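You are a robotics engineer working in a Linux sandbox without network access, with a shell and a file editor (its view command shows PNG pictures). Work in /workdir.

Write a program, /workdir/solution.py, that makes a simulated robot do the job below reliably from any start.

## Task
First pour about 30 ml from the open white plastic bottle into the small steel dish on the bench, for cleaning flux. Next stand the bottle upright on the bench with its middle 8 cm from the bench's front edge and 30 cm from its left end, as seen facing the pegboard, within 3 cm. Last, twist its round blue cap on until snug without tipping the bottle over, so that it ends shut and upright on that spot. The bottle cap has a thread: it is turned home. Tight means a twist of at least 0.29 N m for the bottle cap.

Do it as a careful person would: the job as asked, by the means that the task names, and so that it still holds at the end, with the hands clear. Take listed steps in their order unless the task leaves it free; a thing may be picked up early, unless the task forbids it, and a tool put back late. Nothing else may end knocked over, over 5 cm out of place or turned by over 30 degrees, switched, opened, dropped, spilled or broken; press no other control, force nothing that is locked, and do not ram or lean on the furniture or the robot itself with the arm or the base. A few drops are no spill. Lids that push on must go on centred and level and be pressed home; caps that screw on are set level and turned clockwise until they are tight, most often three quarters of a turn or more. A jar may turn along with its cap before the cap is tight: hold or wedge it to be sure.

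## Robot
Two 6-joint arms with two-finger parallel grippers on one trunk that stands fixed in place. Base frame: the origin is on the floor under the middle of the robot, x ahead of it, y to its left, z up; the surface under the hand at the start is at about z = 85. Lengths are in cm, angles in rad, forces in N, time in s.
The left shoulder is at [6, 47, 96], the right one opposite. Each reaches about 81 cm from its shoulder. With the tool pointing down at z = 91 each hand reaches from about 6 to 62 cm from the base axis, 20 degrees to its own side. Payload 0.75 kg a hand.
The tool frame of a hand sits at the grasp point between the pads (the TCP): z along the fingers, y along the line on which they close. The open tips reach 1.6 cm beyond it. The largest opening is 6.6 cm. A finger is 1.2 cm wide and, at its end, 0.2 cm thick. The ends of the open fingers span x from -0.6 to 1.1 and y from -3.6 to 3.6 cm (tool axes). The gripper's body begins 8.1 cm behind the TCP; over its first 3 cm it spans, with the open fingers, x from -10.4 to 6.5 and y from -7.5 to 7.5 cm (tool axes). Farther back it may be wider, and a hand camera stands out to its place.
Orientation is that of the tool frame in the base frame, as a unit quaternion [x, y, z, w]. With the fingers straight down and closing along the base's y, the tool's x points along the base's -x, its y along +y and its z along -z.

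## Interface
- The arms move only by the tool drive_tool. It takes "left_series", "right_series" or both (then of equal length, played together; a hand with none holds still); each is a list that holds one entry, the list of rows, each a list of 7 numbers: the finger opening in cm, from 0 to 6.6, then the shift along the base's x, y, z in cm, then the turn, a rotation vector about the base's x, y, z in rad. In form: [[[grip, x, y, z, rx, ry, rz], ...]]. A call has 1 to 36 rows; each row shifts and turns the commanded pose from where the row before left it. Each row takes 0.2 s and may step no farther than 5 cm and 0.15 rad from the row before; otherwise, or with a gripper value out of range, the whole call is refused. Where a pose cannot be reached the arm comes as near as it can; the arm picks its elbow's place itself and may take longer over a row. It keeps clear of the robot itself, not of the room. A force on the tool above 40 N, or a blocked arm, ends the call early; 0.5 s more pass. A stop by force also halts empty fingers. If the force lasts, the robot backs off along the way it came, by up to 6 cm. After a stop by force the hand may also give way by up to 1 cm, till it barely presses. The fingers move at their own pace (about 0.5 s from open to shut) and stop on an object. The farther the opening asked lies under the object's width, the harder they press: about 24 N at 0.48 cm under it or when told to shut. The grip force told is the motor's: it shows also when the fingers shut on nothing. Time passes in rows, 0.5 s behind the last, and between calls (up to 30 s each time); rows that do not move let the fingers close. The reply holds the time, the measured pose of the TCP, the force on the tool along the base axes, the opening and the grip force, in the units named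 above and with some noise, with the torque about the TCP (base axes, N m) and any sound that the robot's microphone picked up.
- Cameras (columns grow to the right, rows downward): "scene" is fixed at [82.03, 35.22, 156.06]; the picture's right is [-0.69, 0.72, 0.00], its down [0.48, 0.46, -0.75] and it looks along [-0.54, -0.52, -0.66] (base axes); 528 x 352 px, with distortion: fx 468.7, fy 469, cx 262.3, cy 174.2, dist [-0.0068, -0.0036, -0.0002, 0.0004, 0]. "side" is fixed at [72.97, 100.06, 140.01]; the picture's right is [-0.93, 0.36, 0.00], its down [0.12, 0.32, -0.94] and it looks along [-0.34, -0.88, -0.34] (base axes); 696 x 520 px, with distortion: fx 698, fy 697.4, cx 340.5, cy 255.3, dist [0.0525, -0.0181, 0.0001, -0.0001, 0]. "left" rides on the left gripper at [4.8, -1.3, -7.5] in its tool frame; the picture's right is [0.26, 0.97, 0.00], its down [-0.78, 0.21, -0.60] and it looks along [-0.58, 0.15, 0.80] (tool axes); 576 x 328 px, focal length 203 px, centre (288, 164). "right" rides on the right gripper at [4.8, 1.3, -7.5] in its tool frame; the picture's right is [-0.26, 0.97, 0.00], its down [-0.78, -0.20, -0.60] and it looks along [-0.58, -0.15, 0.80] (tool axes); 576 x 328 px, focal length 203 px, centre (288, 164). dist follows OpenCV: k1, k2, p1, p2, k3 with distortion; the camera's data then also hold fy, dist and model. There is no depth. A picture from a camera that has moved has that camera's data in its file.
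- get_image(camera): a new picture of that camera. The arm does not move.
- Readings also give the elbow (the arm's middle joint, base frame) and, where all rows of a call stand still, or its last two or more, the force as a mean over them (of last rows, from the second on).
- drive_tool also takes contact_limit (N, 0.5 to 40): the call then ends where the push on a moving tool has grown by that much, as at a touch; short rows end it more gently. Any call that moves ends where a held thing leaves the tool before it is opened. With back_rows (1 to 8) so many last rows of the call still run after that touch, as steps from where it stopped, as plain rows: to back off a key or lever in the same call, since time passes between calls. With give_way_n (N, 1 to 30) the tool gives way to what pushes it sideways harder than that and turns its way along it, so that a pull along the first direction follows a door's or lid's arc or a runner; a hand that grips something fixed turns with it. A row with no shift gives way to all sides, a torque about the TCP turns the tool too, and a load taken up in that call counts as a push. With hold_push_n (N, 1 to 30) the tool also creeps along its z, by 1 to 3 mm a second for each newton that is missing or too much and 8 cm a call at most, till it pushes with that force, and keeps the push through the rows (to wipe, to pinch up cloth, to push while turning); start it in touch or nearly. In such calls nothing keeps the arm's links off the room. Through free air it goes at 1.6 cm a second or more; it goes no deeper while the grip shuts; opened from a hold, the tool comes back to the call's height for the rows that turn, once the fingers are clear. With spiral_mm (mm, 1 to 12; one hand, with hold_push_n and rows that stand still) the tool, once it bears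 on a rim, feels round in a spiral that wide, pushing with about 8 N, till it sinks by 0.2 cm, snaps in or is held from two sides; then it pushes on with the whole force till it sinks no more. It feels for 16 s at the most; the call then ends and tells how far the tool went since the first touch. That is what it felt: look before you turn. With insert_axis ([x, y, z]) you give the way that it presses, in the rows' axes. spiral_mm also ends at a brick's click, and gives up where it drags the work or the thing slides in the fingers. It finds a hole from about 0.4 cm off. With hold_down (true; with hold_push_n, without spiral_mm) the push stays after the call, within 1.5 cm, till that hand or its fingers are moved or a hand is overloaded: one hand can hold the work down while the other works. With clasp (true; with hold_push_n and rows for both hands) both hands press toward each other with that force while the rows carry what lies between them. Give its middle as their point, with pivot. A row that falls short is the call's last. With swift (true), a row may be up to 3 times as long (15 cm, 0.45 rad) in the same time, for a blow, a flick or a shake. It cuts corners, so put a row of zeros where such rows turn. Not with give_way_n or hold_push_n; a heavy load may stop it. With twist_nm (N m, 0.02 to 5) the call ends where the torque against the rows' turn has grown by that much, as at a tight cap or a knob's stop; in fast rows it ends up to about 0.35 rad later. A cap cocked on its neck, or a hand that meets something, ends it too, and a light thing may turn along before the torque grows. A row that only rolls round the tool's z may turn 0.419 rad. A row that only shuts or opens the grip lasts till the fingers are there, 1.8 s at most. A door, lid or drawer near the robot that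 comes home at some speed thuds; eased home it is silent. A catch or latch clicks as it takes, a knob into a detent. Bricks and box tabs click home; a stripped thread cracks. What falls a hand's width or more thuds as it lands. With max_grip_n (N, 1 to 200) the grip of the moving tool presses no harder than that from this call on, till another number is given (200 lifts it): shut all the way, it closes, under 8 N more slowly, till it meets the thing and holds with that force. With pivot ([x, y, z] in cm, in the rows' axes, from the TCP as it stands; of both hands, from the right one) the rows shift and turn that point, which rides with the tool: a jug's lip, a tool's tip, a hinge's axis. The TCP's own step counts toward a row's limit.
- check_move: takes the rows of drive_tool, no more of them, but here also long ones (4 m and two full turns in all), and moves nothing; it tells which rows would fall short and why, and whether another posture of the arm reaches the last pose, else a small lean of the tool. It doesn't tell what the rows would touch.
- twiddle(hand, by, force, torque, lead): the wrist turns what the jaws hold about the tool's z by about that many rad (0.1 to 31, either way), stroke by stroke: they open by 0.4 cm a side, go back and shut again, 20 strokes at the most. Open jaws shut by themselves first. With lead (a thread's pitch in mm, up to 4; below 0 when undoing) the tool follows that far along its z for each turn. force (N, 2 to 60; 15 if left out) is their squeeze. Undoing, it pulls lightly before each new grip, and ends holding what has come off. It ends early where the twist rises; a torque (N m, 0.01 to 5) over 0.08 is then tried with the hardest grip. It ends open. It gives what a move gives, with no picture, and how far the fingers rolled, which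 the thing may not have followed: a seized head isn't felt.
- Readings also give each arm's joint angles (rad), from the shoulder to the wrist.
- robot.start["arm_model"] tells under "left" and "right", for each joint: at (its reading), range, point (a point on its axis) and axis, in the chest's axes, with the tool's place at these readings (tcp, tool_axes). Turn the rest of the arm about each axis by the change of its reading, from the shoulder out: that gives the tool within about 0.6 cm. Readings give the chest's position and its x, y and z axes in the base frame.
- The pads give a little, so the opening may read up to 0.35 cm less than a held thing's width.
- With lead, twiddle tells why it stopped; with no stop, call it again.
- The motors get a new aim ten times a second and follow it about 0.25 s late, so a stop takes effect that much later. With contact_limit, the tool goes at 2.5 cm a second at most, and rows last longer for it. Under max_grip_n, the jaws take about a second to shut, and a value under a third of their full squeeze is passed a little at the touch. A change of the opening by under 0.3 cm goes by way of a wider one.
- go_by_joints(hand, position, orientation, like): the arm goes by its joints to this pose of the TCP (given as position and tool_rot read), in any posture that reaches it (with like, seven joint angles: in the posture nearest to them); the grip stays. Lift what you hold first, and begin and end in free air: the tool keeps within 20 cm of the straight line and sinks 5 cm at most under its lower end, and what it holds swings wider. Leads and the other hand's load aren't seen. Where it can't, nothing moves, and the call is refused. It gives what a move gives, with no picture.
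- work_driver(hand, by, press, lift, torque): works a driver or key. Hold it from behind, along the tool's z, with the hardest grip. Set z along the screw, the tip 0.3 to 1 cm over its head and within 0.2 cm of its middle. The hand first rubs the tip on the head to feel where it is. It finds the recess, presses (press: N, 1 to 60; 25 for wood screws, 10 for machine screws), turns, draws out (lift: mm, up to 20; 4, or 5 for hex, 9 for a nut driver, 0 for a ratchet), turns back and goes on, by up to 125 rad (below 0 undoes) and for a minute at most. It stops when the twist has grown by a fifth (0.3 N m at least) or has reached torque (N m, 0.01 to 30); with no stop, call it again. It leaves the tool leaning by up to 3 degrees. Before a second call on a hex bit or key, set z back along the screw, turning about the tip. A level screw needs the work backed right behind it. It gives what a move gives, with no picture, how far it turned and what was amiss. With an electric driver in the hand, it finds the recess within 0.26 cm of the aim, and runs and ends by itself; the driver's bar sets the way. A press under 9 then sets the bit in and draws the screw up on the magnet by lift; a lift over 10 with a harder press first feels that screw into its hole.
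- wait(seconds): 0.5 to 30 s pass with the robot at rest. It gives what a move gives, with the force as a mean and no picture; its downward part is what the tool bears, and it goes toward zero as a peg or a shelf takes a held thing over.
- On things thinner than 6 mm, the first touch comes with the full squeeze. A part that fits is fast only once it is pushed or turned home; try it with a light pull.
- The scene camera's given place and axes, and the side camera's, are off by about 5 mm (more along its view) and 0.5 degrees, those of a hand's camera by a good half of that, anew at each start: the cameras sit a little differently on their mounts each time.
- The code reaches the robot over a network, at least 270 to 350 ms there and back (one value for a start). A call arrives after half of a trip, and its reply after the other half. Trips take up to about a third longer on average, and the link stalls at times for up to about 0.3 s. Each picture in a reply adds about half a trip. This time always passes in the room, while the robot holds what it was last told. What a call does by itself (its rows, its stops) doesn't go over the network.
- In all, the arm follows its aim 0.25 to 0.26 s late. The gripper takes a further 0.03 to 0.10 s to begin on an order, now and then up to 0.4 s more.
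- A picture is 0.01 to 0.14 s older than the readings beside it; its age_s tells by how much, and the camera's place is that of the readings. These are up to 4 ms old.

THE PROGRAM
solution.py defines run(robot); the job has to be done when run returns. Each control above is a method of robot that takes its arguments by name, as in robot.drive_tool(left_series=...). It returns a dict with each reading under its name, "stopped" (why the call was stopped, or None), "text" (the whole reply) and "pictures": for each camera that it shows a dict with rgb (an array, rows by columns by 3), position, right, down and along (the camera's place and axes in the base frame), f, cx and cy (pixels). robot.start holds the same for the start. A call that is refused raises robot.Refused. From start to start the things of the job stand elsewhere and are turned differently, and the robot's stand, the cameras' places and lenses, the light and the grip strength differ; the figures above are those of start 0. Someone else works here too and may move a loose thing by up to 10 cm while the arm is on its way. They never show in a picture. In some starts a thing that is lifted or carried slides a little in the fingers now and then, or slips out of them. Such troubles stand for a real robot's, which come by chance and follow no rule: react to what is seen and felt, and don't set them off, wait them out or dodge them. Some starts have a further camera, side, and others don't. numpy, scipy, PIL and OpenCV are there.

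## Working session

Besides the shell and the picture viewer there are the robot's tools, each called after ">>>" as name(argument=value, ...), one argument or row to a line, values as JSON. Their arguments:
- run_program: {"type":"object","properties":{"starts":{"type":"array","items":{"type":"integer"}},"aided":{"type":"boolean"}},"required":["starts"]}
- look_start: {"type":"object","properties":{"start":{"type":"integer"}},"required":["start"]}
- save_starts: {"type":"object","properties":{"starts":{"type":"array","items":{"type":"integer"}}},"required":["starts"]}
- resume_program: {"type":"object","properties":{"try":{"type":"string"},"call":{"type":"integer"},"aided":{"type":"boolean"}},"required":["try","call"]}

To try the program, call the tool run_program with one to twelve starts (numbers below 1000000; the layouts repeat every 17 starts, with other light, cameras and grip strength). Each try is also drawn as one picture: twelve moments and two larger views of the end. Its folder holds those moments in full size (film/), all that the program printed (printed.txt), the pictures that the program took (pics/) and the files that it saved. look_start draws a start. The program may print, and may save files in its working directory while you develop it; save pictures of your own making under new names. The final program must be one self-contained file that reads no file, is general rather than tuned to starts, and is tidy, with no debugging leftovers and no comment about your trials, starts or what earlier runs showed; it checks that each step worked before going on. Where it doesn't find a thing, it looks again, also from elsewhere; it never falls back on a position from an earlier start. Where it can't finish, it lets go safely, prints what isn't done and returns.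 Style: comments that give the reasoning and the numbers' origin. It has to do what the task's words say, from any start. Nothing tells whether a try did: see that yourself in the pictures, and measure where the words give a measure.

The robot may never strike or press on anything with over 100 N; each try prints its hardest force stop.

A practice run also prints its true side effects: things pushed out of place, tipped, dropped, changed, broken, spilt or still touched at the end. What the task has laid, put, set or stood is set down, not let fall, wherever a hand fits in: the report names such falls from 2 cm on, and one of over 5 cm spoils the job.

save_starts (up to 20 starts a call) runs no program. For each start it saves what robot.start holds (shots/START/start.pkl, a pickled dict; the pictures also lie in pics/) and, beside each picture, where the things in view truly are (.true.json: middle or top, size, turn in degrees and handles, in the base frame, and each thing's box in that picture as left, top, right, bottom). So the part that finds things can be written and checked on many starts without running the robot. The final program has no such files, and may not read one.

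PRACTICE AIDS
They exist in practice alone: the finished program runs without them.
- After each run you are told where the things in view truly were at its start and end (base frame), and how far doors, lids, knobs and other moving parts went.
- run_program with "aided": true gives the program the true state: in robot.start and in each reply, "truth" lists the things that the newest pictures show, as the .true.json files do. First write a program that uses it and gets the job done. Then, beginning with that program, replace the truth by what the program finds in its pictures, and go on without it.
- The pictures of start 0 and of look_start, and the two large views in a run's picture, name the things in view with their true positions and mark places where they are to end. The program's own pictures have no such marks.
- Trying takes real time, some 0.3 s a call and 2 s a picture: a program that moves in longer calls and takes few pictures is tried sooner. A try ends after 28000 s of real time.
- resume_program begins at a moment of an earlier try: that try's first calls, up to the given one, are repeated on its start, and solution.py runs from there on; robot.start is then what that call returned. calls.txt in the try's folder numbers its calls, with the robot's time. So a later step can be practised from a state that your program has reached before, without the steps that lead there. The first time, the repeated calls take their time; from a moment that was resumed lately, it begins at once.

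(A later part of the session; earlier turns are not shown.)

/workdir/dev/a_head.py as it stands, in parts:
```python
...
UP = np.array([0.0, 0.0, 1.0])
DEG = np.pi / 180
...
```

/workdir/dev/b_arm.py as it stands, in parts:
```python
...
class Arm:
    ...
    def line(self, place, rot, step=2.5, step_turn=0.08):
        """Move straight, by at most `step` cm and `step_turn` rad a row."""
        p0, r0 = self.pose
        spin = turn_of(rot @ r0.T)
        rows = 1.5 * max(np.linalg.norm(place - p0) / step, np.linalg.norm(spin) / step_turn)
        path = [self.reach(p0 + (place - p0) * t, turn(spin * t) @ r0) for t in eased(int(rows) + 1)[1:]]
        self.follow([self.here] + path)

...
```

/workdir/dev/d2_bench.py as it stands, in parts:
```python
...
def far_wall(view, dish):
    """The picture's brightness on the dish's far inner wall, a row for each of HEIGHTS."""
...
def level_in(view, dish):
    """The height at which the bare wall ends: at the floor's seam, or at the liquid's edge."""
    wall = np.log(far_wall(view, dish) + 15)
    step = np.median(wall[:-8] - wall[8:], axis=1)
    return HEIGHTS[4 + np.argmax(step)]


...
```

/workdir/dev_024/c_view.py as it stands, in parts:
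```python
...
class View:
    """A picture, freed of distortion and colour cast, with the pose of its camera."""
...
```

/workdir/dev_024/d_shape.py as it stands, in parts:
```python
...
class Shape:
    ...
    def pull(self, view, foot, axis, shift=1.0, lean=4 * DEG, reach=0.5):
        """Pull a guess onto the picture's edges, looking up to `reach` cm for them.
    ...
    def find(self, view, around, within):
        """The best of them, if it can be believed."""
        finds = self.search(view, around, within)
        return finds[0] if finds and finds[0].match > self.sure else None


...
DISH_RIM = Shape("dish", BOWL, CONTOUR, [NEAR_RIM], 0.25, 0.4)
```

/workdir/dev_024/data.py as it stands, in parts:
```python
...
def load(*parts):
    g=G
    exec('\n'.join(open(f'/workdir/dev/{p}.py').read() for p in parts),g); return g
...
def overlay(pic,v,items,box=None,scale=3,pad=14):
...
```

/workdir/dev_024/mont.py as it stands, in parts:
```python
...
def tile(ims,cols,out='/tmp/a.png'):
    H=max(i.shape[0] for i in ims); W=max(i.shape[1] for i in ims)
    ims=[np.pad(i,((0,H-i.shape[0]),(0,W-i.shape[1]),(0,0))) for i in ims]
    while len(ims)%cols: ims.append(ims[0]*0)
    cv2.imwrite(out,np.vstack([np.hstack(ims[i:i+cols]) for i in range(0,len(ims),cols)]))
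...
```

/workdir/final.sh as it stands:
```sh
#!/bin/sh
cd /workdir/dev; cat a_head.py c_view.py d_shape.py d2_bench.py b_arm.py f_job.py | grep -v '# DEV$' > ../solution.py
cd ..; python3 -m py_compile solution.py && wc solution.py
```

>>> run_program(
  starts=[300,301,302,303,304,305,306,307,308,309,310,311],
)

```text
start 300: the program ran to its end; ended at 400 s after 238 calls; force stops 0; side effects: none; picture: runs/035_start300/film.png
truly, at the start (base frame, cm): alcohol bottle middle [41.5, 4.6, 91.4], turned 168.0 degrees; steel dish middle [29.9, 18.0, 86.6], turned -115.0 degrees; bench left end top [41.0, 5.0, 85.0], turned -90.0 degrees; bottle cap middle [30.0, -15.0, 85.8], turned -90.0 degrees; spare memory chip middle [50.2, -11.5, 85.8], turned -95.0 degrees; flux brush middle [49.2, 10.8, 86.0], turned -86.0 degrees; windowed chip middle [50.3, -17.2, 85.9], turned -92.0 degrees; chip tray middle [52.2, -15.0, 85.4], turned -90.0 degrees; spare memory chip middle [54.2, -11.5, 85.8], turned -86.0 degrees; windowed chip middle [54.1, -17.2, 85.9], turned -87.0 degrees; tester socket lever middle [53.5, -26.1, 90.1], turned to 0.0 degrees (shut 0.0, open 85.0); test key middle [54.2, -32.0, 87.8], slid to -0.0 (shut 0.0, open 0.2); cartridge middle [60.9, -2.7, 86.0], turned -85.0 degrees; memory chip tester middle [56.7, -29.0, 87.2], turned -90.0 degrees; block battery middle [60.1, -21.4, 85.8], turned -6.0 degrees; cartridge middle [60.9, 4.8, 86.0], turned -93.0 degrees
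truly, at the end (base frame, cm): alcohol bottle middle [29.6, -4.9, 91.4], turned 172.0 degrees; steel dish middle [29.9, 18.0, 86.6], turned -115.0 degrees; bench left end top [41.0, 5.0, 85.0], turned -90.0 degrees; bottle cap middle [29.6, -4.9, 97.4], turned 78.0 degrees; tester socket lever middle [53.5, -26.1, 90.1], turned to 0.0 degrees (shut 0.0, open 85.0); windowed chip middle [50.3, -17.2, 85.9], turned -92.0 degrees; spare memory chip middle [50.2, -11.5, 85.8], turned -95.0 degrees; chip tray middle [52.2, -15.0, 85.4], turned -90.0 degrees; memory chip tester middle [56.7, -29.0, 87.2], turned -90.0 degrees; flux brush middle [49.2, 10.8, 86.0], turned -86.0 degrees; windowed chip middle [54.1, -17.2, 85.9], turned -87.0 degrees
truly, parts that move: tester socket lever turns from 0 (shut) to 85 (open) degrees: 0 at the start, 0 to 0 on the way, 0 at the end; test key slides from 0 (shut) to 2 (open) mm: -0 at the start, -0 to -0 on the way, -0 at the end; eraser start key slides from 0 (shut) to 2 (open) mm: -0 at the start, -0 to -0 on the way, -0 at the end; eraser drawer slides from 0 (shut) to 85 (open) mm: 0 at the start, 0 to 0 on the way, 0 at the end
Done: about 31 ml are poured, the bottle stands on its spot, and its cap is tight.

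start 301: the program ran to its end; ended at 1117 s after 753 calls; force stops 0; side effects: none; picture: runs/035_start301/film.png
truly, at the start (base frame, cm): alcohol bottle middle [42.9, -9.6, 91.4], turned -93.0 degrees; steel dish middle [31.8, 4.2, 86.6], turned 174.0 degrees; bench left end top [41.0, 5.0, 85.0], turned -90.0 degrees; bottle cap middle [30.0, -15.0, 85.8], turned -90.0 degrees; flux brush middle [49.2, -0.1, 86.0], turned -86.0 degrees; tester socket lever middle [53.5, -26.0, 90.1], turned to 0.0 degrees (shut 0.0, open 85.0); windowed chip middle [50.3, -17.2, 85.9], turned -92.0 degrees; spare memory chip middle [50.2, -11.5, 85.8], turned -95.0 degrees; chip tray middle [52.2, -15.0, 85.4], turned -90.0 degrees; windowed chip middle [54.1, -17.2, 85.9], turned -87.0 degrees; test key middle [54.2, -32.0, 87.8], slid to -0.0 (shut 0.0, open 0.2); spare memory chip middle [54.2, -11.5, 85.8], turned -86.0 degrees; memory chip tester middle [56.8, -29.0, 87.2], turned -90.0 degrees; cartridge middle [60.9, 4.8, 86.0], turned -93.0 degrees; cartridge middle [60.9, -2.7, 86.0], turned -85.0 degrees; block battery middle [60.2, -21.4, 85.8], turned -6.0 degrees
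truly, at the end (base frame, cm): alcohol bottle middle [44.4, -9.1, 91.4], turned -101.0 degrees; steel dish middle [31.8, 4.2, 86.6], turned 175.0 degrees; bench left end top [41.0, 5.0, 85.0], turned -90.0 degrees; bottle cap middle [30.0, -15.0, 85.8], turned -90.0 degrees; tester socket lever middle [53.5, -26.0, 90.1], turned to 0.0 degrees (shut 0.0, open 85.0); test key middle [54.2, -32.0, 87.8], slid to -0.0 (shut 0.0, open 0.2); windowed chip middle [50.3, -17.2, 85.9], turned -92.0 degrees; spare memory chip middle [50.2, -11.5, 85.8], turned -95.0 degrees; memory chip tester middle [56.8, -29.0, 87.2], turned -90.0 degrees; chip tray middle [52.2, -15.0, 85.4], turned -90.0 degrees; windowed chip middle [54.1, -17.2, 85.9], turned -87.0 degrees
truly, parts that move: tester socket lever turns from 0 (shut) to 85 (open) degrees: 0 at the start, 0 to 0 on the way, 0 at the end; test key slides from 0 (shut) to 2 (open) mm: -0 at the start, -0 to -0 on the way, -0 at the end; eraser timer dial turns from 0 (shut) to 270 (open) degrees: 0 at the start, 0 to 0 on the way, 0 at the end; eraser drawer slides from 0 (shut) to 85 (open) mm: 0 at the start, 0 to 0 on the way, 0 at the end; eraser start key slides from 0 (shut) to 2 (open) mm: -0 at the start, -0 to -0 on the way, -0 at the end
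Starting afresh: the dish holds only 6 ml
Starting afresh: the dish holds only -3 ml
Starting afresh: the dish holds only -2 ml
Starting afresh: the dish holds only -1 ml
Starting afresh: the dish holds only -1 ml
Starting afresh: the dish holds only 1 ml
Starting afresh: the dish holds only 5 ml
Not done: pouring 30 ml into the dish; standing the bottle on its spot; twisting the cap tight

start 302: the program ran to its end; ended at 470 s after 289 calls; force stops 0; side effects: none; picture: runs/035_start302/film.png
truly, at the start (base frame, cm): alcohol bottle middle [41.3, 13.8, 91.4], turned -39.0 degrees; steel dish middle [29.0, 16.1, 86.6], turned -92.0 degrees; bench left end top [41.0, 10.0, 85.0], turned -90.0 degrees; bottle cap middle [30.0, -10.0, 85.8], turned -90.0 degrees; spare memory chip middle [50.2, -6.5, 85.8], turned -95.0 degrees; windowed chip middle [50.3, -12.2, 85.9], turned -92.0 degrees; flux brush middle [49.2, 13.1, 86.0], turned -86.0 degrees; chip tray middle [52.2, -10.0, 85.4], turned -90.0 degrees; spare memory chip middle [54.2, -6.5, 85.8], turned -86.0 degrees; tester socket lever middle [53.5, -21.0, 90.1], turned to 0.0 degrees (shut 0.0, open 85.0); windowed chip middle [54.1, -12.2, 85.9], turned -87.0 degrees; cartridge middle [60.9, 9.8, 86.0], turned -93.0 degrees; test key middle [54.2, -27.0, 87.8], slid to -0.0 (shut 0.0, open 0.2); memory chip tester middle [56.8, -24.0, 87.2], turned -90.0 degrees; block battery middle [60.2, -16.4, 85.8], turned -6.0 degrees; cartridge middle [60.9, 2.3, 86.0], turned -85.0 degrees
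truly, at the end (base frame, cm): alcohol bottle middle [30.0, -0.1, 91.4], turned -77.0 degrees; steel dish middle [29.0, 16.1, 86.6], turned -92.0 degrees; bench left end top [41.0, 10.0, 85.0], turned -90.0 degrees; bottle cap middle [30.0, -0.1, 97.4], turned 99.0 degrees; tester socket lever middle [53.5, -21.0, 90.1], turned to 0.0 degrees (shut 0.0, open 85.0); test key middle [54.2, -27.0, 87.8], slid to -0.0 (shut 0.0, open 0.2); flux brush middle [49.2, 13.1, 86.0], turned -86.0 degrees; windowed chip middle [50.3, -12.2, 85.9], turned -92.0 degrees; memory chip tester middle [56.8, -24.0, 87.2], turned -90.0 degrees; windowed chip middle [54.1, -12.2, 85.9], turned -87.0 degrees; chip tray middle [52.2, -10.0, 85.4], turned -90.0 degrees; spare memory chip middle [50.2, -6.5, 85.8], turned -95.0 degrees
truly, parts that move: tester socket lever turns from 0 (shut) to 85 (open) degrees: 0 at the start, 0 to 0 on the way, 0 at the end; test key slides from 0 (shut) to 2 (open) mm: -0 at the start, -0 to -0 on the way, -0 at the end; eraser start key slides from 0 (shut) to 2 (open) mm: -0 at the start, -0 to -0 on the way, -0 at the end; eraser drawer slides from 0 (shut) to 85 (open) mm: 0 at the start, 0 to 0 on the way, 0 at the end
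Done: about 30 ml are poured, the bottle stands on its spot, and its cap is tight.

start 303: the program ran to its end; ended at 634 s after 364 calls; force stops 2, the hardest at 49 N; side effects: none; picture: runs/035_start303/film.png
truly, at the start (base frame, cm): alcohol bottle middle [40.4, 8.2, 91.4], turned -100.0 degrees; steel dish middle [37.6, 23.3, 86.6], turned -161.0 degrees; bench left end top [41.0, 10.0, 85.0], turned -90.0 degrees; bottle cap middle [30.0, -10.0, 85.8], turned -90.0 degrees; flux brush middle [49.2, 19.0, 86.0], turned -86.0 degrees; spare memory chip middle [50.2, -6.5, 85.8], turned -95.0 degrees; windowed chip middle [50.3, -12.2, 85.9], turned -92.0 degrees; chip tray middle [52.2, -10.0, 85.4], turned -90.0 degrees; tester socket lever middle [53.5, -21.0, 90.1], turned to 0.0 degrees (shut 0.0, open 85.0); spare memory chip middle [54.2, -6.5, 85.8], turned -86.0 degrees; windowed chip middle [54.1, -12.2, 85.9], turned -87.0 degrees; test key middle [54.2, -27.0, 87.8], slid to -0.0 (shut 0.0, open 0.2); cartridge middle [60.9, 9.8, 86.0], turned -93.0 degrees; memory chip tester middle [56.8, -24.0, 87.2], turned -90.0 degrees; block battery middle [60.2, -16.4, 85.8], turned -6.0 degrees; cartridge middle [60.9, 2.3, 86.0], turned -85.0 degrees
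truly, at the end (base frame, cm): alcohol bottle middle [31.1, 0.5, 91.4], turned -97.0 degrees; steel dish middle [37.6, 23.3, 86.6], turned -160.0 degrees; bench left end top [41.0, 10.0, 85.0], turned -90.0 degrees; bottle cap middle [31.1, 0.5, 97.4], turned 94.0 degrees; tester socket lever middle [53.5, -21.0, 90.1], turned to 0.0 degrees (shut 0.0, open 85.0); test key middle [54.2, -27.0, 87.8], slid to -0.0 (shut 0.0, open 0.2); flux brush middle [49.2, 19.0, 86.0], turned -86.0 degrees; windowed chip middle [50.3, -12.2, 85.9], turned -92.0 degrees; memory chip tester middle [56.8, -24.0, 87.2], turned -90.0 degrees; windowed chip middle [54.1, -12.2, 85.9], turned -87.0 degrees; chip tray middle [52.2, -10.0, 85.4], turned -90.0 degrees; spare memory chip middle [50.2, -6.5, 85.8], turned -95.0 degrees
truly, parts that move: tester socket lever turns from 0 (shut) to 85 (open) degrees: 0 at the start, 0 to 0 on the way, 0 at the end; test key slides from 0 (shut) to 2 (open) mm: -0 at the start, -0 to -0 on the way, -0 at the end; eraser start key slides from 0 (shut) to 2 (open) mm: -0 at the start, -0 to -0 on the way, -0 at the end; eraser drawer slides from 0 (shut) to 85 (open) mm: 0 at the start, 0 to 0 on the way, 0 at the end; eraser timer dial turns from 0 (shut) to 270 (open) degrees: 0 at the start, 0 to 0 on the way, 0 at the end
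Starting afresh: the bottle's neck is not to be seen under the cap
While letting go: the right arm was stopped in row 3 (right hand): the force on the tool passed its limit at 49 N (the readings are from after the stop); the commanded pose is now the measured one
While letting go: the right arm was stopped in row 2 (right hand): the force on the tool passed its limit at 40 N (the readings are from after the stop); the commanded pose is now the measured one
Starting afresh: the bottle's neck is not to be seen under the cap
Done: about 29 ml are poured, the bottle stands on its spot, and its cap is tight.

start 304: the program ran to its end; ended at 359 s after 210 calls; force stops 0; side effects: none; picture: runs/035_start304/film.png
truly, at the start (base frame, cm): alcohol bottle middle [32.3, 2.8, 91.4], turned 25.0 degrees; steel dish middle [30.5, 18.2, 86.6], turned 81.0 degrees; bench left end top [41.0, 5.0, 85.0], turned -90.0 degrees; bottle cap middle [30.0, -15.0, 85.8], turned -90.0 degrees; flux brush middle [49.2, 7.9, 86.0], turned -86.0 degrees; spare memory chip middle [50.2, -11.5, 85.8], turned -95.0 degrees; windowed chip middle [50.3, -17.2, 85.9], turned -92.0 degrees; chip tray middle [52.2, -15.0, 85.4], turned -90.0 degrees; tester socket lever middle [53.5, -26.0, 90.1], turned to 0.0 degrees (shut 0.0, open 85.0); spare memory chip middle [54.2, -11.5, 85.8], turned -86.0 degrees; windowed chip middle [54.1, -17.2, 85.9], turned -87.0 degrees; test key middle [54.2, -32.0, 87.8], slid to -0.0 (shut 0.0, open 0.2); memory chip tester middle [56.8, -29.0, 87.2], turned -90.0 degrees; cartridge middle [60.9, 4.8, 86.0], turned -93.0 degrees; block battery middle [60.2, -21.4, 85.8], turned -6.0 degrees; cartridge middle [60.9, -2.7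, 86.0], turned -85.0 degrees
truly, at the end (base frame, cm): alcohol bottle middle [30.1, -5.0, 91.4], turned 25.0 degrees; steel dish middle [30.5, 18.2, 86.6], turned 81.0 degrees; bench left end top [41.0, 5.0, 85.0], turned -90.0 degrees; bottle cap middle [30.1, -5.0, 97.4], turned 168.0 degrees; tester socket lever middle [53.5, -26.0, 90.1], turned to 0.0 degrees (shut 0.0, open 85.0); test key middle [54.2, -32.0, 87.8], slid to -0.0 (shut 0.0, open 0.2); windowed chip middle [50.3, -17.2, 85.9], turned -92.0 degrees; spare memory chip middle [50.2, -11.5, 85.8], turned -95.0 degrees; memory chip tester middle [56.8, -29.0, 87.2], turned -90.0 degrees; chip tray middle [52.2, -15.0, 85.4], turned -90.0 degrees; windowed chip middle [54.1, -17.2, 85.9], turned -87.0 degrees; flux brush middle [49.2, 7.9, 86.0], turned -86.0 degrees; spare memory chip middle [54.2, -11.5, 85.8], turned -86.0 degrees
truly, parts that move: tester socket lever turns from 0 (shut) to 85 (open) degrees: 0 at the start, 0 to 0 on the way, 0 at the end; test key slides from 0 (shut) to 2 (open) mm: -0 at the start, -0 to -0 on the way, -0 at the end; eraser start key slides from 0 (shut) to 2 (open) mm: -0 at the start, -0 to -0 on the way, -0 at the end
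Done: about 29 ml are poured, the bottle stands on its spot, and its cap is tight.

start 305: the program ran to its end; ended at 401 s after 232 calls; force stops 0; side effects: none; picture: runs/035_start305/film.png
truly, at the start (base frame, cm): alcohol bottle middle [41.8, 9.1, 91.4], turned -78.0 degrees; steel dish middle [29.5, 22.1, 86.6], turned 128.0 degrees; bench left end top [41.0, 10.0, 85.0], turned -90.0 degrees; bottle cap middle [30.0, -10.0, 85.8], turned -90.0 degrees; spare memory chip middle [50.2, -6.5, 85.8], turned -95.0 degrees; flux brush middle [49.2, 16.4, 86.0], turned -86.0 degrees; windowed chip middle [50.3, -12.2, 85.9], turned -92.0 degrees; chip tray middle [52.2, -10.0, 85.4], turned -90.0 degrees; spare memory chip middle [54.2, -6.5, 85.8], turned -86.0 degrees; windowed chip middle [54.1, -12.2, 85.9], turned -87.0 degrees; tester socket lever middle [53.5, -21.0, 90.1], turned to 0.0 degrees (shut 0.0, open 85.0); cartridge middle [60.9, 2.3, 86.0], turned -85.0 degrees; cartridge middle [60.9, 9.8, 86.0], turned -93.0 degrees; test key middle [54.2, -27.0, 87.8], slid to -0.0 (shut 0.0, open 0.2); block battery middle [60.2, -16.4, 85.8], turned -6.0 degrees; memory chip tester middle [56.8, -24.0, 87.2], turned -90.0 degrees
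truly, at the end (base frame, cm): alcohol bottle middle [29.5, -0.2, 91.4], turned -78.0 degrees; steel dish middle [29.5, 22.1, 86.6], turned 128.0 degrees; bench left end top [41.0, 10.0, 85.0], turned -90.0 degrees; bottle cap middle [29.5, -0.2, 97.4], turned 72.0 degrees; tester socket lever middle [53.5, -21.0, 90.1], turned to 0.0 degrees (shut 0.0, open 85.0); flux brush middle [49.2, 16.4, 86.0], turned -86.0 degrees; test key middle [54.2, -27.0, 87.8], slid to -0.0 (shut 0.0, open 0.2); windowed chip middle [50.3, -12.2, 85.9], turned -92.0 degrees; memory chip tester middle [56.8, -24.0, 87.2], turned -90.0 degrees; windowed chip middle [54.1, -12.2, 85.9], turned -87.0 degrees; chip tray middle [52.2, -10.0, 85.4], turned -90.0 degrees
truly, parts that move: tester socket lever turns from 0 (shut) to 85 (open) degrees: 0 at the start, 0 to 0 on the way, 0 at the end; test key slides from 0 (shut) to 2 (open) mm: -0 at the start, -0 to -0 on the way, -0 at the end; eraser start key slides from 0 (shut) to 2 (open) mm: -0 at the start, -0 to -0 on the way, -0 at the end; eraser drawer slides from 0 (shut) to 85 (open) mm: 0 at the start, 0 to 0 on the way, 0 at the end
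Done: about 34 ml are poured, the bottle stands on its spot, and its cap is tight.

start 306: the program ran to its end; ended at 368 s after 231 calls; force stops 0; side effects: none; picture: runs/035_start306/film.png
truly, at the start (base frame, cm): alcohol bottle middle [48.3, -4.0, 91.4], turned 78.0 degrees; steel dish middle [37.6, 10.8, 86.6], turned -155.0 degrees; bench left end top [46.0, 0.0, 85.0], turned -90.0 degrees; bottle cap middle [35.0, -20.0, 85.8], turned -90.0 degrees; windowed chip middle [55.3, -22.2, 85.9], turned -92.0 degrees; tester socket lever middle [58.5, -31.0, 90.1], turned to 0.0 degrees (shut 0.0, open 85.0); spare memory chip middle [55.2, -16.5, 85.8], turned -95.0 degrees; chip tray middle [57.2, -20.0, 85.4], turned -90.0 degrees; windowed chip middle [59.1, -22.2, 85.9], turned -87.0 degrees; spare memory chip middle [59.2, -16.5, 85.8], turned -86.0 degrees; test key middle [59.2, -37.0, 87.8], slid to -0.0 (shut 0.0, open 0.2); flux brush middle [54.2, -3.2, 86.0], turned -86.0 degrees; memory chip tester middle [61.8, -34.0, 87.2], turned -90.0 degrees; block battery middle [65.2, -26.4, 85.8], turned -6.0 degrees; block battery middle [67.0, -33.0, 88.8], turned -90.0 degrees; cartridge middle [65.9, -7.7, 86.0], turned -85.0 degrees
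truly, at the end (base frame, cm): alcohol bottle middle [36.3, -10.3, 91.4], turned 81.0 degrees; steel dish middle [37.6, 10.8, 86.6], turned -155.0 degrees; bench left end top [46.0, 0.0, 85.0], turned -90.0 degrees; bottle cap middle [36.3, -10.3, 97.4], turned 71.0 degrees; tester socket lever middle [58.5, -31.0, 90.1], turned to 0.0 degrees (shut 0.0, open 85.0); windowed chip middle [55.3, -22.2, 85.9], turned -92.0 degrees; spare memory chip middle [55.2, -16.5, 85.8], turned -95.0 degrees; test key middle [59.2, -37.0, 87.8], slid to -0.0 (shut 0.0, open 0.2); chip tray middle [57.2, -20.0, 85.4], turned -90.0 degrees
truly, parts that move: tester socket lever turns from 0 (shut) to 85 (open) degrees: 0 at the start, 0 to 0 on the way, 0 at the end; test key slides from 0 (shut) to 2 (open) mm: -0 at the start, -0 to -0 on the way, -0 at the end; eraser start key slides from 0 (shut) to 2 (open) mm: -0 at the start, -0 to -0 on the way, -0 at the end; eraser drawer slides from 0 (shut) to 85 (open) mm: 0 at the start, 0 to 0 on the way, 0 at the end
Done: about 35 ml are poured, the bottle stands on its spot, and its cap is tight.

start 307: the program ran to its end; ended at 393 s after 238 calls; force stops 0; side effects: none; picture: runs/035_start307/film.png
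truly, at the start (base frame, cm): alcohol bottle middle [41.1, 3.0, 91.4], turned -84.0 degrees; steel dish middle [42.1, 20.4, 86.6], turned 90.0 degrees; bench left end top [46.0, 5.0, 85.0], turned -90.0 degrees; bottle cap middle [35.0, -15.0, 85.8], turned -90.0 degrees; flux brush middle [54.2, 14.0, 86.0], turned -86.0 degrees; spare memory chip middle [55.2, -11.5, 85.8], turned -95.0 degrees; windowed chip middle [55.3, -17.2, 85.9], turned -92.0 degrees; chip tray middle [57.2, -15.0, 85.4], turned -90.0 degrees; tester socket lever middle [58.5, -26.0, 90.1], turned to 0.0 degrees (shut 0.0, open 85.0); spare memory chip middle [59.2, -11.5, 85.8], turned -86.0 degrees; windowed chip middle [59.1, -17.2, 85.9], turned -87.0 degrees; test key middle [59.2, -32.0, 87.8], slid to -0.0 (shut 0.0, open 0.2); cartridge middle [65.9, 4.8, 86.0], turned -93.0 degrees
truly, at the end (base frame, cm): alcohol bottle middle [35.0, -4.5, 91.4], turned -84.0 degrees; steel dish middle [42.1, 20.4, 86.6], turned 90.0 degrees; bench left end top [46.0, 5.0, 85.0], turned -90.0 degrees; bottle cap middle [35.0, -4.5, 97.4], turned 78.0 degrees; tester socket lever middle [58.5, -26.0, 90.1], turned to 0.0 degrees (shut 0.0, open 85.0); windowed chip middle [55.3, -17.2, 85.9], turned -92.0 degrees; test key middle [59.2, -32.0, 87.8], slid to -0.0 (shut 0.0, open 0.2); flux brush middle [54.2, 14.0, 86.0], turned -86.0 degrees
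truly, parts that move: tester socket lever turns from 0 (shut) to 85 (open) degrees: 0 at the start, 0 to 0 on the way, 0 at the end; test key slides from 0 (shut) to 2 (open) mm: -0 at the start, -0 to -0 on the way, -0 at the end; eraser start key slides from 0 (shut) to 2 (open) mm: -0 at the start, -0 to -0 on the way, -0 at the end
Done: about 31 ml are poured, the bottle stands on its spot, and its cap is tight.

start 308: the program ran to its end; ended at 479 s after 284 calls; force stops 0; side effects: none; picture: runs/035_start308/film.png
truly, at the start (base frame, cm): alcohol bottle middle [28.4, 8.2, 91.4], turned 166.0 degrees; steel dish middle [40.8, 14.9, 86.6], turned 1.0 degrees; bench left end top [41.0, 5.0, 85.0], turned -90.0 degrees; bottle cap middle [30.0, -15.0, 85.8], turned -90.0 degrees; flux brush middle [49.2, 12.5, 86.0], turned -86.0 degrees; spare memory chip middle [50.2, -11.5, 85.8], turned -95.0 degrees; windowed chip middle [50.3, -17.2, 85.9], turned -92.0 degrees; chip tray middle [52.2, -15.0, 85.4], turned -90.0 degrees; spare memory chip middle [54.2, -11.5, 85.8], turned -86.0 degrees; windowed chip middle [54.1, -17.2, 85.9], turned -87.0 degrees; tester socket lever middle [53.5, -26.1, 90.1], turned to 0.0 degrees (shut 0.0, open 85.0); cartridge middle [60.9, 4.8, 86.0], turned -93.0 degrees; cartridge middle [60.9, -2.7, 86.0], turned -85.0 degrees; test key middle [54.2, -32.0, 87.8], slid to -0.0 (shut 0.0, open 0.2); block battery middle [60.1, -21.4, 85.8], turned -6.0 degrees; memory chip tester middle [56.7, -29.0, 87.2], turned -90.0 degrees
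truly, at the end (base frame, cm): alcohol bottle middle [30.2, -5.1, 91.4], turned 173.0 degrees; steel dish middle [40.8, 14.9, 86.6], turned 1.0 degrees; bench left end top [41.0, 5.0, 85.0], turned -90.0 degrees; bottle cap middle [30.2, -5.1, 97.4], turned 84.0 degrees; tester socket lever middle [53.5, -26.1, 90.1], turned to 0.0 degrees (shut 0.0, open 85.0); test key middle [54.2, -32.0, 87.8], slid to -0.0 (shut 0.0, open 0.2); windowed chip middle [50.3, -17.2, 85.9], turned -92.0 degrees; flux brush middle [49.2, 12.5, 86.0], turned -86.0 degrees; spare memory chip middle [50.2, -11.5, 85.8], turned -95.0 degrees; memory chip tester middle [56.7, -29.0, 87.2], turned -90.0 degrees; chip tray middle [52.2, -15.0, 85.4], turned -90.0 degrees; windowed chip middle [54.1, -17.2, 85.9], turned -87.0 degrees; spare memory chip middle [54.2, -11.5, 85.8], turned -86.0 degrees; block battery middle [62.0, -28.1, 88.8], turned -90.0 degrees
truly, parts that move: tester socket lever turns from 0 (shut) to 85 (open) degrees: 0 at the start, 0 to 0 on the way, 0 at the end; test key slides from 0 (shut) to 2 (open) mm: -0 at the start, -0 to -0 on the way, -0 at the end; eraser start key slides from 0 (shut) to 2 (open) mm: -0 at the start, -0 to -0 on the way, -0 at the end
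Starting afresh: the bottle slides in the left hand
Starting afresh: the bottle slides in the left hand
Done: about 30 ml are poured, the bottle stands on its spot, and its cap is tight.

start 309: the program ran to its end; ended at 407 s after 235 calls; force stops 0; side effects: none; picture: runs/035_start309/film.png
truly, at the start (base frame, cm): alcohol bottle middle [37.6, 8.4, 91.4], turned 119.0 degrees; steel dish middle [28.8, 20.5, 86.6], turned 87.0 degrees; bench left end top [41.0, 5.0, 85.0], turned -90.0 degrees; bottle cap middle [30.0, -15.0, 85.8], turned -90.0 degrees; spare memory chip middle [50.2, -11.5, 85.8], turned -95.0 degrees; flux brush middle [49.2, 11.1, 86.0], turned -86.0 degrees; windowed chip middle [50.3, -17.2, 85.9], turned -92.0 degrees; chip tray middle [52.2, -15.0, 85.4], turned -90.0 degrees; spare memory chip middle [54.2, -11.5, 85.8], turned -86.0 degrees; windowed chip middle [54.1, -17.2, 85.9], turned -87.0 degrees; tester socket lever middle [53.5, -26.1, 90.1], turned to 0.0 degrees (shut 0.0, open 85.0); cartridge middle [60.9, -2.7, 86.0], turned -85.0 degrees; cartridge middle [60.9, 4.8, 86.0], turned -93.0 degrees; block battery middle [60.1, -21.4, 85.8], turned -6.0 degrees; test key middle [54.2, -32.0, 87.8], slid to -0.0 (shut 0.0, open 0.2); memory chip tester middle [56.7, -29.0, 87.2], turned -90.0 degrees
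truly, at the end (base frame, cm): alcohol bottle middle [30.0, -5.7, 91.4], turned 118.0 degrees; steel dish middle [28.8, 20.5, 86.6], turned 87.0 degrees; bench left end top [41.0, 5.0, 85.0], turned -90.0 degrees; bottle cap middle [30.0, -5.7, 97.4], turned -79.0 degrees; tester socket lever middle [53.5, -26.1, 90.1], turned to 0.0 degrees (shut 0.0, open 85.0); test key middle [54.2, -32.0, 87.8], slid to -0.0 (shut 0.0, open 0.2); windowed chip middle [50.3, -17.2, 85.9], turned -92.0 degrees; spare memory chip middle [50.2, -11.5, 85.8], turned -95.0 degrees; chip tray middle [52.2, -15.0, 85.4], turned -90.0 degrees; memory chip tester middle [56.7, -29.0, 87.2], turned -90.0 degrees; windowed chip middle [54.1, -17.2, 85.9], turned -87.0 degrees; flux brush middle [49.2, 11.1, 86.0], turned -86.0 degrees; spare memory chip middle [54.2, -11.5, 85.8], turned -86.0 degrees
truly, parts that move: tester socket lever turns from 0 (shut) to 85 (open) degrees: 0 at the start, 0 to 0 on the way, 0 at the end; test key slides from 0 (shut) to 2 (open) mm: -0 at the start, -0 to -0 on the way, -0 at the end; eraser drawer slides from 0 (shut) to 85 (open) mm: 0 at the start, 0 to 0 on the way, 0 at the end
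Done: about 32 ml are poured, the bottle stands on its spot, and its cap is tight.

start 310: the program ran to its end; ended at 389 s after 239 calls; force stops 0; side effects: none; picture: runs/035_start310/film.png
truly, at the start (base frame, cm): alcohol bottle middle [42.1, -8.4, 91.4], turned -153.0 degrees; steel dish middle [42.6, 13.4, 86.6], turned 84.0 degrees; bench left end top [41.0, 5.0, 85.0], turned -90.0 degrees; bottle cap middle [30.0, -15.0, 85.8], turned -90.0 degrees; tester socket lever middle [53.5, -26.0, 90.1], turned to 0.0 degrees (shut 0.0, open 85.0); windowed chip middle [50.3, -17.2, 85.9], turned -92.0 degrees; test key middle [54.2, -32.0, 87.8], slid to -0.0 (shut 0.0, open 0.2); spare memory chip middle [50.2, -11.5, 85.8], turned -95.0 degrees; chip tray middle [52.2, -15.0, 85.4], turned -90.0 degrees; windowed chip middle [54.1, -17.2, 85.9], turned -87.0 degrees; memory chip tester middle [56.8, -29.0, 87.2], turned -90.0 degrees; spare memory chip middle [54.2, -11.5, 85.8], turned -86.0 degrees; block battery middle [62.0, -28.0, 88.8], turned -90.0 degrees; block battery middle [60.2, -21.4, 85.8], turned -6.0 degrees; flux brush middle [54.2, 5.0, 86.0], turned -86.0 degrees; eraser timer dial middle [67.4, -21.2, 88.4], turned to 0.0 degrees (shut 0.0, open 270.0)
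truly, at the end (base frame, cm): alcohol bottle middle [30.3, -5.9, 91.4], turned -155.0 degrees; steel dish middle [42.6, 13.4, 86.6], turned 84.0 degrees; bench left end top [41.0, 5.0, 85.0], turned -90.0 degrees; bottle cap middle [30.3, -5.9, 97.4], turned 84.0 degrees; tester socket lever middle [53.5, -26.0, 90.1], turned to 0.0 degrees (shut 0.0, open 85.0); test key middle [54.2, -32.0, 87.8], slid to -0.0 (shut 0.0, open 0.2); windowed chip middle [50.3, -17.2, 85.9], turned -92.0 degrees; memory chip tester middle [56.8, -29.0, 87.2], turned -90.0 degrees; spare memory chip middle [50.2, -11.5, 85.8], turned -95.0 degrees; chip tray middle [52.2, -15.0, 85.4], turned -90.0 degrees; windowed chip middle [54.1, -17.2, 85.9], turned -87.0 degrees; spare memory chip middle [54.2, -11.5, 85.8], turned -86.0 degrees
truly, parts that move: tester socket lever turns from 0 (shut) to 85 (open) degrees: 0 at the start, 0 to 0 on the way, 0 at the end; test key slides from 0 (shut) to 2 (open) mm: -0 at the start, -0 to -0 on the way, -0 at the end; eraser timer dial turns from 0 (shut) to 270 (open) degrees: 0 at the start, 0 to 0 on the way, 0 at the end; eraser start key slides from 0 (shut) to 2 (open) mm: -0 at the start, -0 to -0 on the way, -0 at the end; eraser drawer slides from 0 (shut) to 85 (open) mm: 0 at the start, 0 to 0 on the way, 0 at the end
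Done: about 29 ml are poured, the bottle stands on its spot, and its cap is tight.

start 311: the program ran to its end; ended at 370 s after 216 calls; force stops 0; side effects: none; picture: runs/035_start311/film.png
truly, at the start (base frame, cm): alcohol bottle middle [43.5, -7.2, 91.4], turned -175.0 degrees; steel dish middle [42.9, 14.8, 86.6], turned -78.0 degrees; bench left end top [41.0, 5.0, 85.0], turned -90.0 degrees; bottle cap middle [30.0, -15.0, 85.8], turned -90.0 degrees; tester socket lever middle [53.5, -26.0, 90.1], turned to 0.0 degrees (shut 0.0, open 85.0); windowed chip middle [50.3, -17.2, 85.9], turned -92.0 degrees; spare memory chip middle [50.2, -11.5, 85.8], turned -95.0 degrees; test key middle [54.2, -32.0, 87.8], slid to -0.0 (shut 0.0, open 0.2); chip tray middle [52.2, -15.0, 85.4], turned -90.0 degrees; windowed chip middle [54.1, -17.2, 85.9], turned -87.0 degrees; memory chip tester middle [56.8, -29.0, 87.2], turned -90.0 degrees; spare memory chip middle [54.2, -11.5, 85.8], turned -86.0 degrees; block battery middle [62.0, -28.0, 88.8], turned -90.0 degrees; block battery middle [60.2, -21.4, 85.8], turned -6.0 degrees; flux brush middle [49.2, 1.1, 86.0], turned -86.0 degrees; eraser start key middle [68.2, -16.6, 90.9], slid to -0.0 (shut 0.0, open 0.2)
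truly, at the end (base frame, cm): alcohol bottle middle [29.8, -4.5, 91.4], turned -176.0 degrees; steel dish middle [42.9, 14.8, 86.6], turned -77.0 degrees; bench left end top [41.0, 5.0, 85.0], turned -90.0 degrees; bottle cap middle [29.8, -4.5, 97.4], turned 67.0 degrees; tester socket lever middle [53.5, -26.0, 90.1], turned to 0.0 degrees (shut 0.0, open 85.0); test key middle [54.2, -32.0, 87.8], slid to -0.0 (shut 0.0, open 0.2); windowed chip middle [50.3, -17.2, 85.9], turned -92.0 degrees; spare memory chip middle [50.2, -11.5, 85.8], turned -95.0 degrees; chip tray middle [52.2, -15.0, 85.4], turned -90.0 degrees; memory chip tester middle [56.8, -29.0, 87.2], turned -90.0 degrees; windowed chip middle [54.1, -17.2, 85.9], turned -87.0 degrees
truly, parts that move: tester socket lever turns from 0 (shut) to 85 (open) degrees: 0 at the start, 0 to 0 on the way, 0 at the end; test key slides from 0 (shut) to 2 (open) mm: -0 at the start, -0 to -0 on the way, -0 at the end; eraser start key slides from 0 (shut) to 2 (open) mm: -0 at the start, -0 to -0 on the way, -0 at the end; eraser timer dial turns from 0 (shut) to 270 (open) degrees: 0 at the start, 0 to 0 on the way, 0 at the end; eraser drawer slides from 0 (shut) to 85 (open) mm: 0 at the start, 0 to 0 on the way, 0 at the end
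Done: about 30 ml are poured, the bottle stands on its spot, and its cap is tight.
```

```bash
cd /workdir && cp solution.py dev/final_035.txt && ls runs/035_start301 runs/035_start301/pics | head -80; head -5 runs/035_start301/calls.txt | cut -c1-250; python3 -c "
from PIL import Image; print(Image.open('runs/035_start301/film.png').size)"; cat dev/data.py dev/mont.py
```

```text
runs/035_start301:
calls.txt
film
film.png
pics
printed.txt
solution.py

runs/035_start301/pics:
000_left.json
000_left.png
000_right.json
000_right.png
000_scene.json
000_scene.png
000_side.json
000_side.png
002_left.json
002_left.png
004_right.json
004_right.png
005_scene.json
005_scene.png
006_side.json
006_side.png
010_left.json
010_left.png
011_scene.json
011_scene.png
013_left.json
013_left.png
021_left.json
021_left.png
024_left.json
024_left.png
028_left.json
028_left.png
030_left.json
030_left.png
032_left.json
032_left.png
035_left.json
035_left.png
037_left.json
037_left.png
051_left.json
051_left.png
055_right.json
055_right.png
061_left.json
061_left.png
062_right.json
062_right.png
065_left.json
065_left.png
067_right.json
067_right.png
068_right.json
068_right.png
071_left.json
071_left.png
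072_right.json
072_right.png
076_left.json
076_left.png
077_right.json
077_right.png
080_left.json
080_left.png
082_right.json
082_right.png
085_left.json
085_left.png
086_right.json
086_right.png
090_left.json
090_left.png
091_right.json
091_right.png
094_left.json
1 2.6 s drive_tool
2 2.9 s get_image
3 4.5 s drive_tool
4 4.8 s get_image
5 5.3 s get_image
(1280, 1000)
import pickle,glob,json,numpy as np
def start(s):
    d=pickle.load(open(f'/workdir/shots/{s}/start.pkl','rb')); T={}
    for f in glob.glob(f'/workdir/shots/{s}/pics/*.true.json'):
        for t in json.load(open(f))['things']: T.setdefault(t['name'],t)
    return d,T
G={}
def load(*parts):
    g=G
    exec('\n'.join(open(f'/workdir/dev/{p}.py').read() for p in parts),g); return g
import cv2
from scipy.spatial.transform import Rotation
def hand_of(r,side):
    return (np.array(r[side+'_position']),Rotation.from_quat(r[side+'_tool_rot']).as_matrix(),r[side+'_opening']) if side in('left','right') else None
def overlay(pic,v,items,box=None,scale=3,pad=14):
    rgb=np.asarray(pic['rgb'])
    if 'dist' in pic: rgb=cv2.undistort(rgb,np.array([[v.focal[0],0,v.centre[0]],[0,v.focal[1],v.centre[1]],[0,0,1]]),np.array(pic['dist'],float))
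    P=[]
    for sh,s in items:
        o=G['Outline'](sh.edges,v,s.foot[None],s.axis); P.append(o.pixels[0][o.seen[0]>0])
    P=np.concatenate(P) if P else np.zeros((0,2))
    if box is None:
        box=(0,0,rgb.shape[1],rgb.shape[0]) if not len(P) else (max(0,int(P[:,0].min())-pad),max(0,int(P[:,1].min())-pad),int(P[:,0].max())+pad,int(P[:,1].max())+pad)
    im=rgb[box[1]:box[3],box[0]:box[2],::-1]
    if scale>20: scale=scale/max(im.shape[:2])
    im=cv2.resize(im,None,fx=scale,fy=scale,interpolation=cv2.INTER_CUBIC)
    for p in P:
        q=((p-box[:2]+.5)*scale-.5)*16; cv2.circle(im,(int(q[0]),int(q[1])),14,(0,0,255),-1,cv2.LINE_AA,4)
    return im
def view_of(f,mount=True):
    d=pickle.load(open(f,'rb')); cam=d['cam']; h=hand_of(d['r'],cam); v=G['View'](d['pic'],h)
    if h and 'lean' in d:
        L=d['lean'][cam]; v.hand=(h[0],L@h[1],h[2]); v.eye=h[0]+L@(v.eye-h[0])+mount*(L@h[1]@d['mount'][cam]); v.axes=v.axes@L.T
    return v,d,{t['name']:t for t in d['truth'] or []}
import sys,pickle,cv2,numpy as np,glob,os
def mont(files,cols,scale=1,out='/tmp/a.png',crop=None):
    ims=[]
    for f in files:
        im=pickle.load(open(f,'rb'))['pic']['rgb'][:,:,::-1] if f.endswith('pkl') else cv2.imread(f)
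        if crop: im=im[crop[1]:crop[3],crop[0]:crop[2]]
        im=cv2.resize(im,None,fx=scale,fy=scale,interpolation=cv2.INTER_CUBIC if scale>=1 else cv2.INTER_AREA)
        cv2.putText(im,os.path.basename(f)[:-4],(4,14),0,.45,(0,255,255),1); ims.append(im)
    tile(ims,cols,out)
def tile(ims,cols,out='/tmp/a.png'):
    H=max(i.shape[0] for i in ims); W=max(i.shape[1] for i in ims)
    ims=[np.pad(i,((0,H-i.shape[0]),(0,W-i.shape[1]),(0,0))) for i in ims]
    while len(ims)%cols: ims.append(ims[0]*0)
    cv2.imwrite(out,np.vstack([np.hstack(ims[i:i+cols]) for i in range(0,len(ims),cols)]))
if __name__=='__main__':
    a=sys.argv[1:]; crop=None
    if a[2].startswith('crop='): crop=list(map(int,a[2][5:].split(','))); a.pop(2)
    mont(a[2:],int(a[0]),float(a[1]),crop=crop,out=os.environ.get('OUT','/tmp/a.png'))
```

```bash
cd /workdir && cd runs/035_start301/pics && ls *_right.png | sed -n '1,60p' | tr '\n' ' '; cat 055_right.json; cd /workdir; python3 dev/mont.py 3 0.85 $(ls runs/035_start301/pics/*_right.png | sed -n '3,17p')
```

```text
000_right.png 004_right.png 055_right.png 062_right.png 067_right.png 068_right.png 072_right.png 077_right.png 082_right.png 086_right.png 091_right.png 095_right.png 100_right.png 104_right.png 108_right.png 113_right.png 117_right.png 122_right.png 125_right.png 197_right.png 203_right.png 207_right.png 208_right.png 213_right.png 217_right.png 221_right.png 225_right.png 229_right.png 234_right.png 238_right.png 242_right.png 246_right.png 251_right.png 255_right.png 259_right.png 263_right.png 267_right.png 271_right.png 275_right.png 341_right.png 346_right.png 350_right.png 351_right.png 355_right.png 360_right.png 364_right.png 368_right.png 372_right.png 376_right.png 380_right.png 384_right.png 389_right.png 393_right.png 397_right.png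 400_right.png 463_right.png 468_right.png 472_right.png 473_right.png 478_right.png {"position": [20.71, -8.22, 100.02], "right": [-0.7077, 0.6899, 0.1526], "down": [0.2999, 0.0978, 0.9489], "along": [0.6398, 0.7173, -0.2761], "f": 203.4, "cx": 288.0, "cy": 164.0, "age_s": 0.038}
```

View /tmp/a.png

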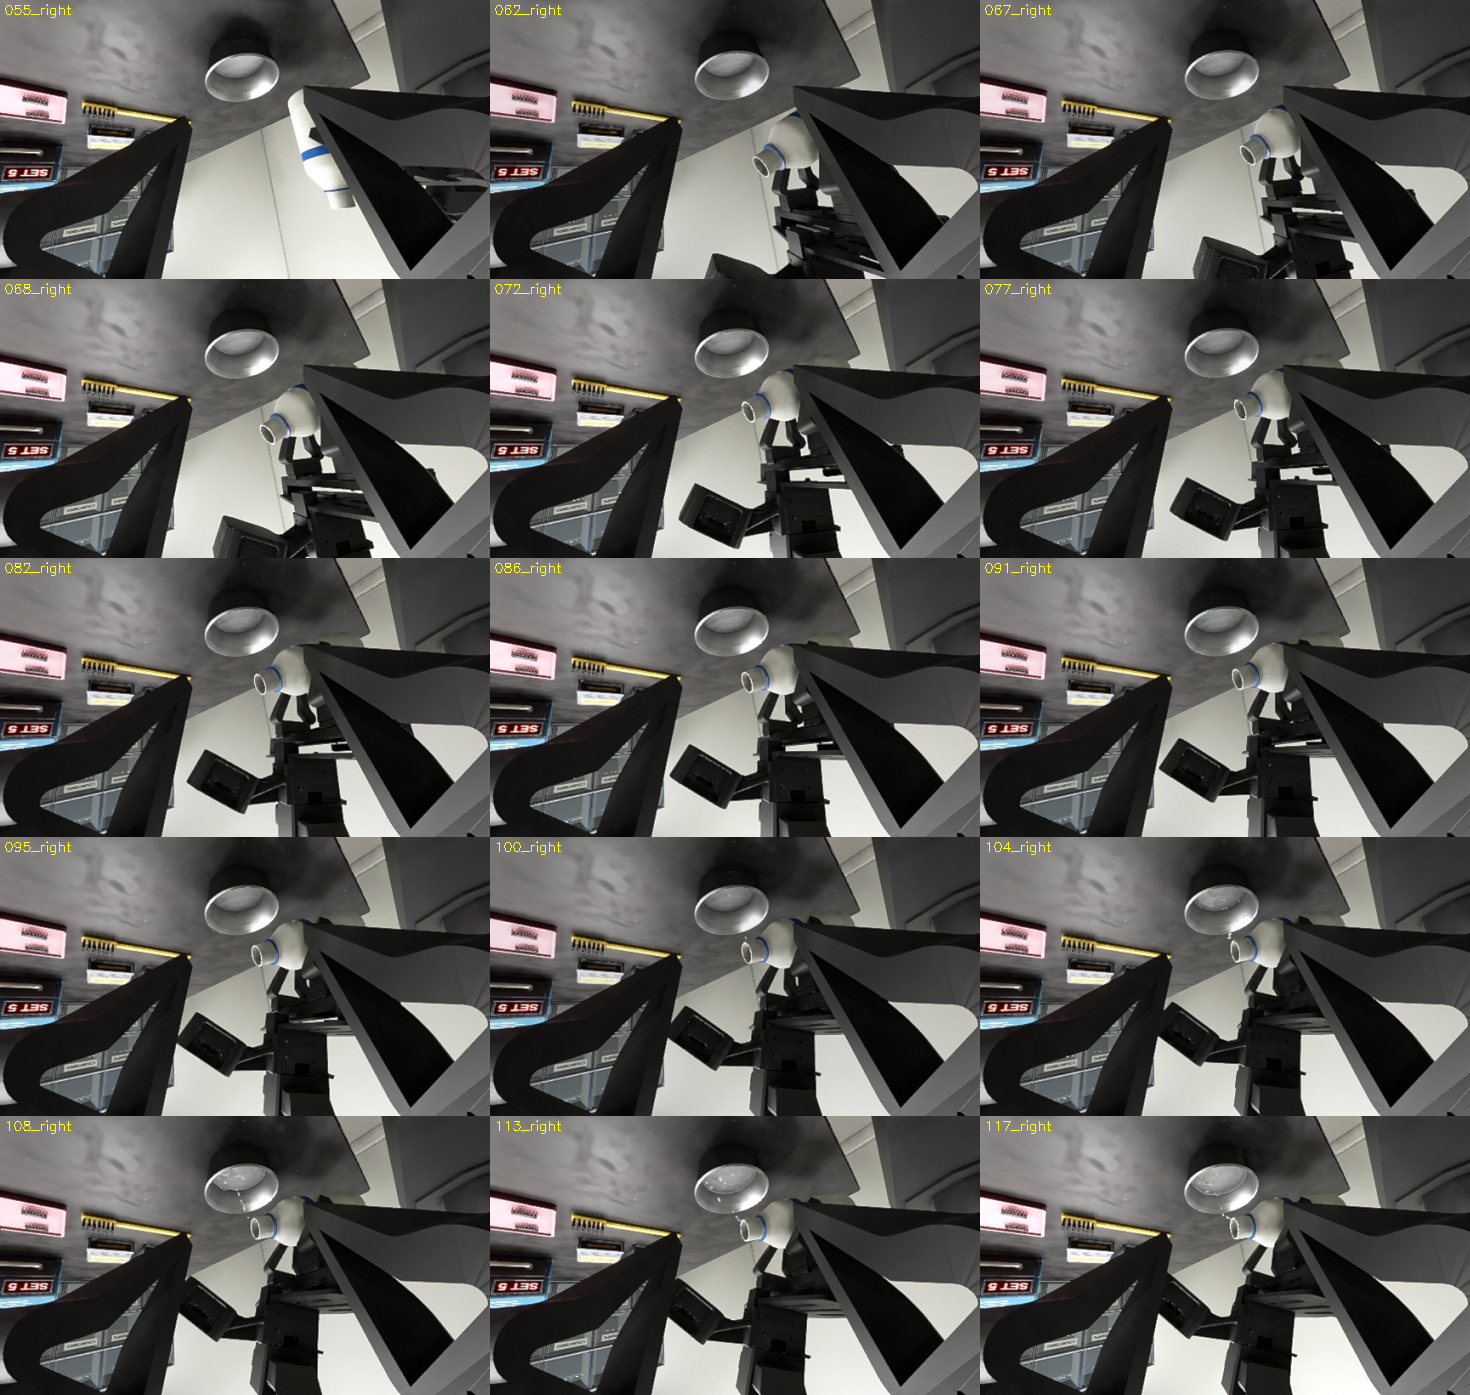

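```bash
cd /workdir && cat > dev/lv2.py <<'E'
import sys; sys.path.insert(0,'/workdir/dev')
from data import *
from PIL import Image
g=load('a_head','c_view','d_shape','d2_bench'); globals().update(g)
def pic_of(f):
    p=json.load(open(f[:-4]+'.json')); p['rgb']=np.array(Image.open(f).convert('RGB')); return p
def hview(p):
    v=View(p); v.hand=(v.eye+UP*100,np.eye(3),100.); return v
if __name__=='__main__':
    run=sys.argv[1]; D=np.array(eval(sys.argv[2])+(85,)); ims=[]
    for grp in sys.argv[3:]:
        dish=None
        for n in grp.split(','):
            p=pic_of(f'runs/{run}/pics/{n}_right.png'); v=hview(p)
            if dish is None: dish=DISH_RIM.find(v,D,13)
            dish=DISH_RIM.pull(v,dish.foot,dish.axis,shift=0.1,lean=0.1*DEG,reach=0.3)
            lv=level_in(v,dish); print(n,'%.2f lv %.2f'%(dish.match,lv))
            im=overlay(p,v,[(DISH_RIM,dish)],scale=240,pad=8); im=cv2.copyMakeBorder(im,0,max(0,220-im.shape[0]),0,242-im.shape[1],0)[:220]
            w=np.clip(far_wall(v,dish)[::-1],0,255).astype(np.uint8); w=cv2.cvtColor(cv2.resize(w,(242,174),interpolation=cv2.INTER_NEAREST),cv2.COLOR_GRAY2BGR)
            y=int(174-lv/2.6*174); cv2.line(w,(0,y),(25,y),(0,0,255),1); cv2.line(w,(217,y),(242,y),(0,0,255),1)
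            cv2.putText(im,n,(4,14),0,.45,(0,255,255),1); ims.append(np.vstack([im,w]))
    from mont import tile; tile(ims,6)
E
python3 dev/lv2.py 035_start301 31.8,4.2 068,100,108,117,122,125 208,251,263,267,271,275 351,384,389,393,397,400
```

```text
068 0.77 lv 0.39
100 0.69 lv 0.36
108 0.74 lv 0.54
117 0.74 lv 1.17
122 0.75 lv 1.23
125 0.72 lv 0.60
208 0.69 lv 1.26
251 0.71 lv 1.26
263 0.71 lv 1.56
267 0.69 lv 1.83
271 0.71 lv 1.95
275 0.71 lv 0.99
351 0.70 lv 0.99
384 0.71 lv 0.96
389 0.70 lv 0.96
393 0.70 lv 0.96
397 0.71 lv 2.10
400 0.71 lv 0.99
```

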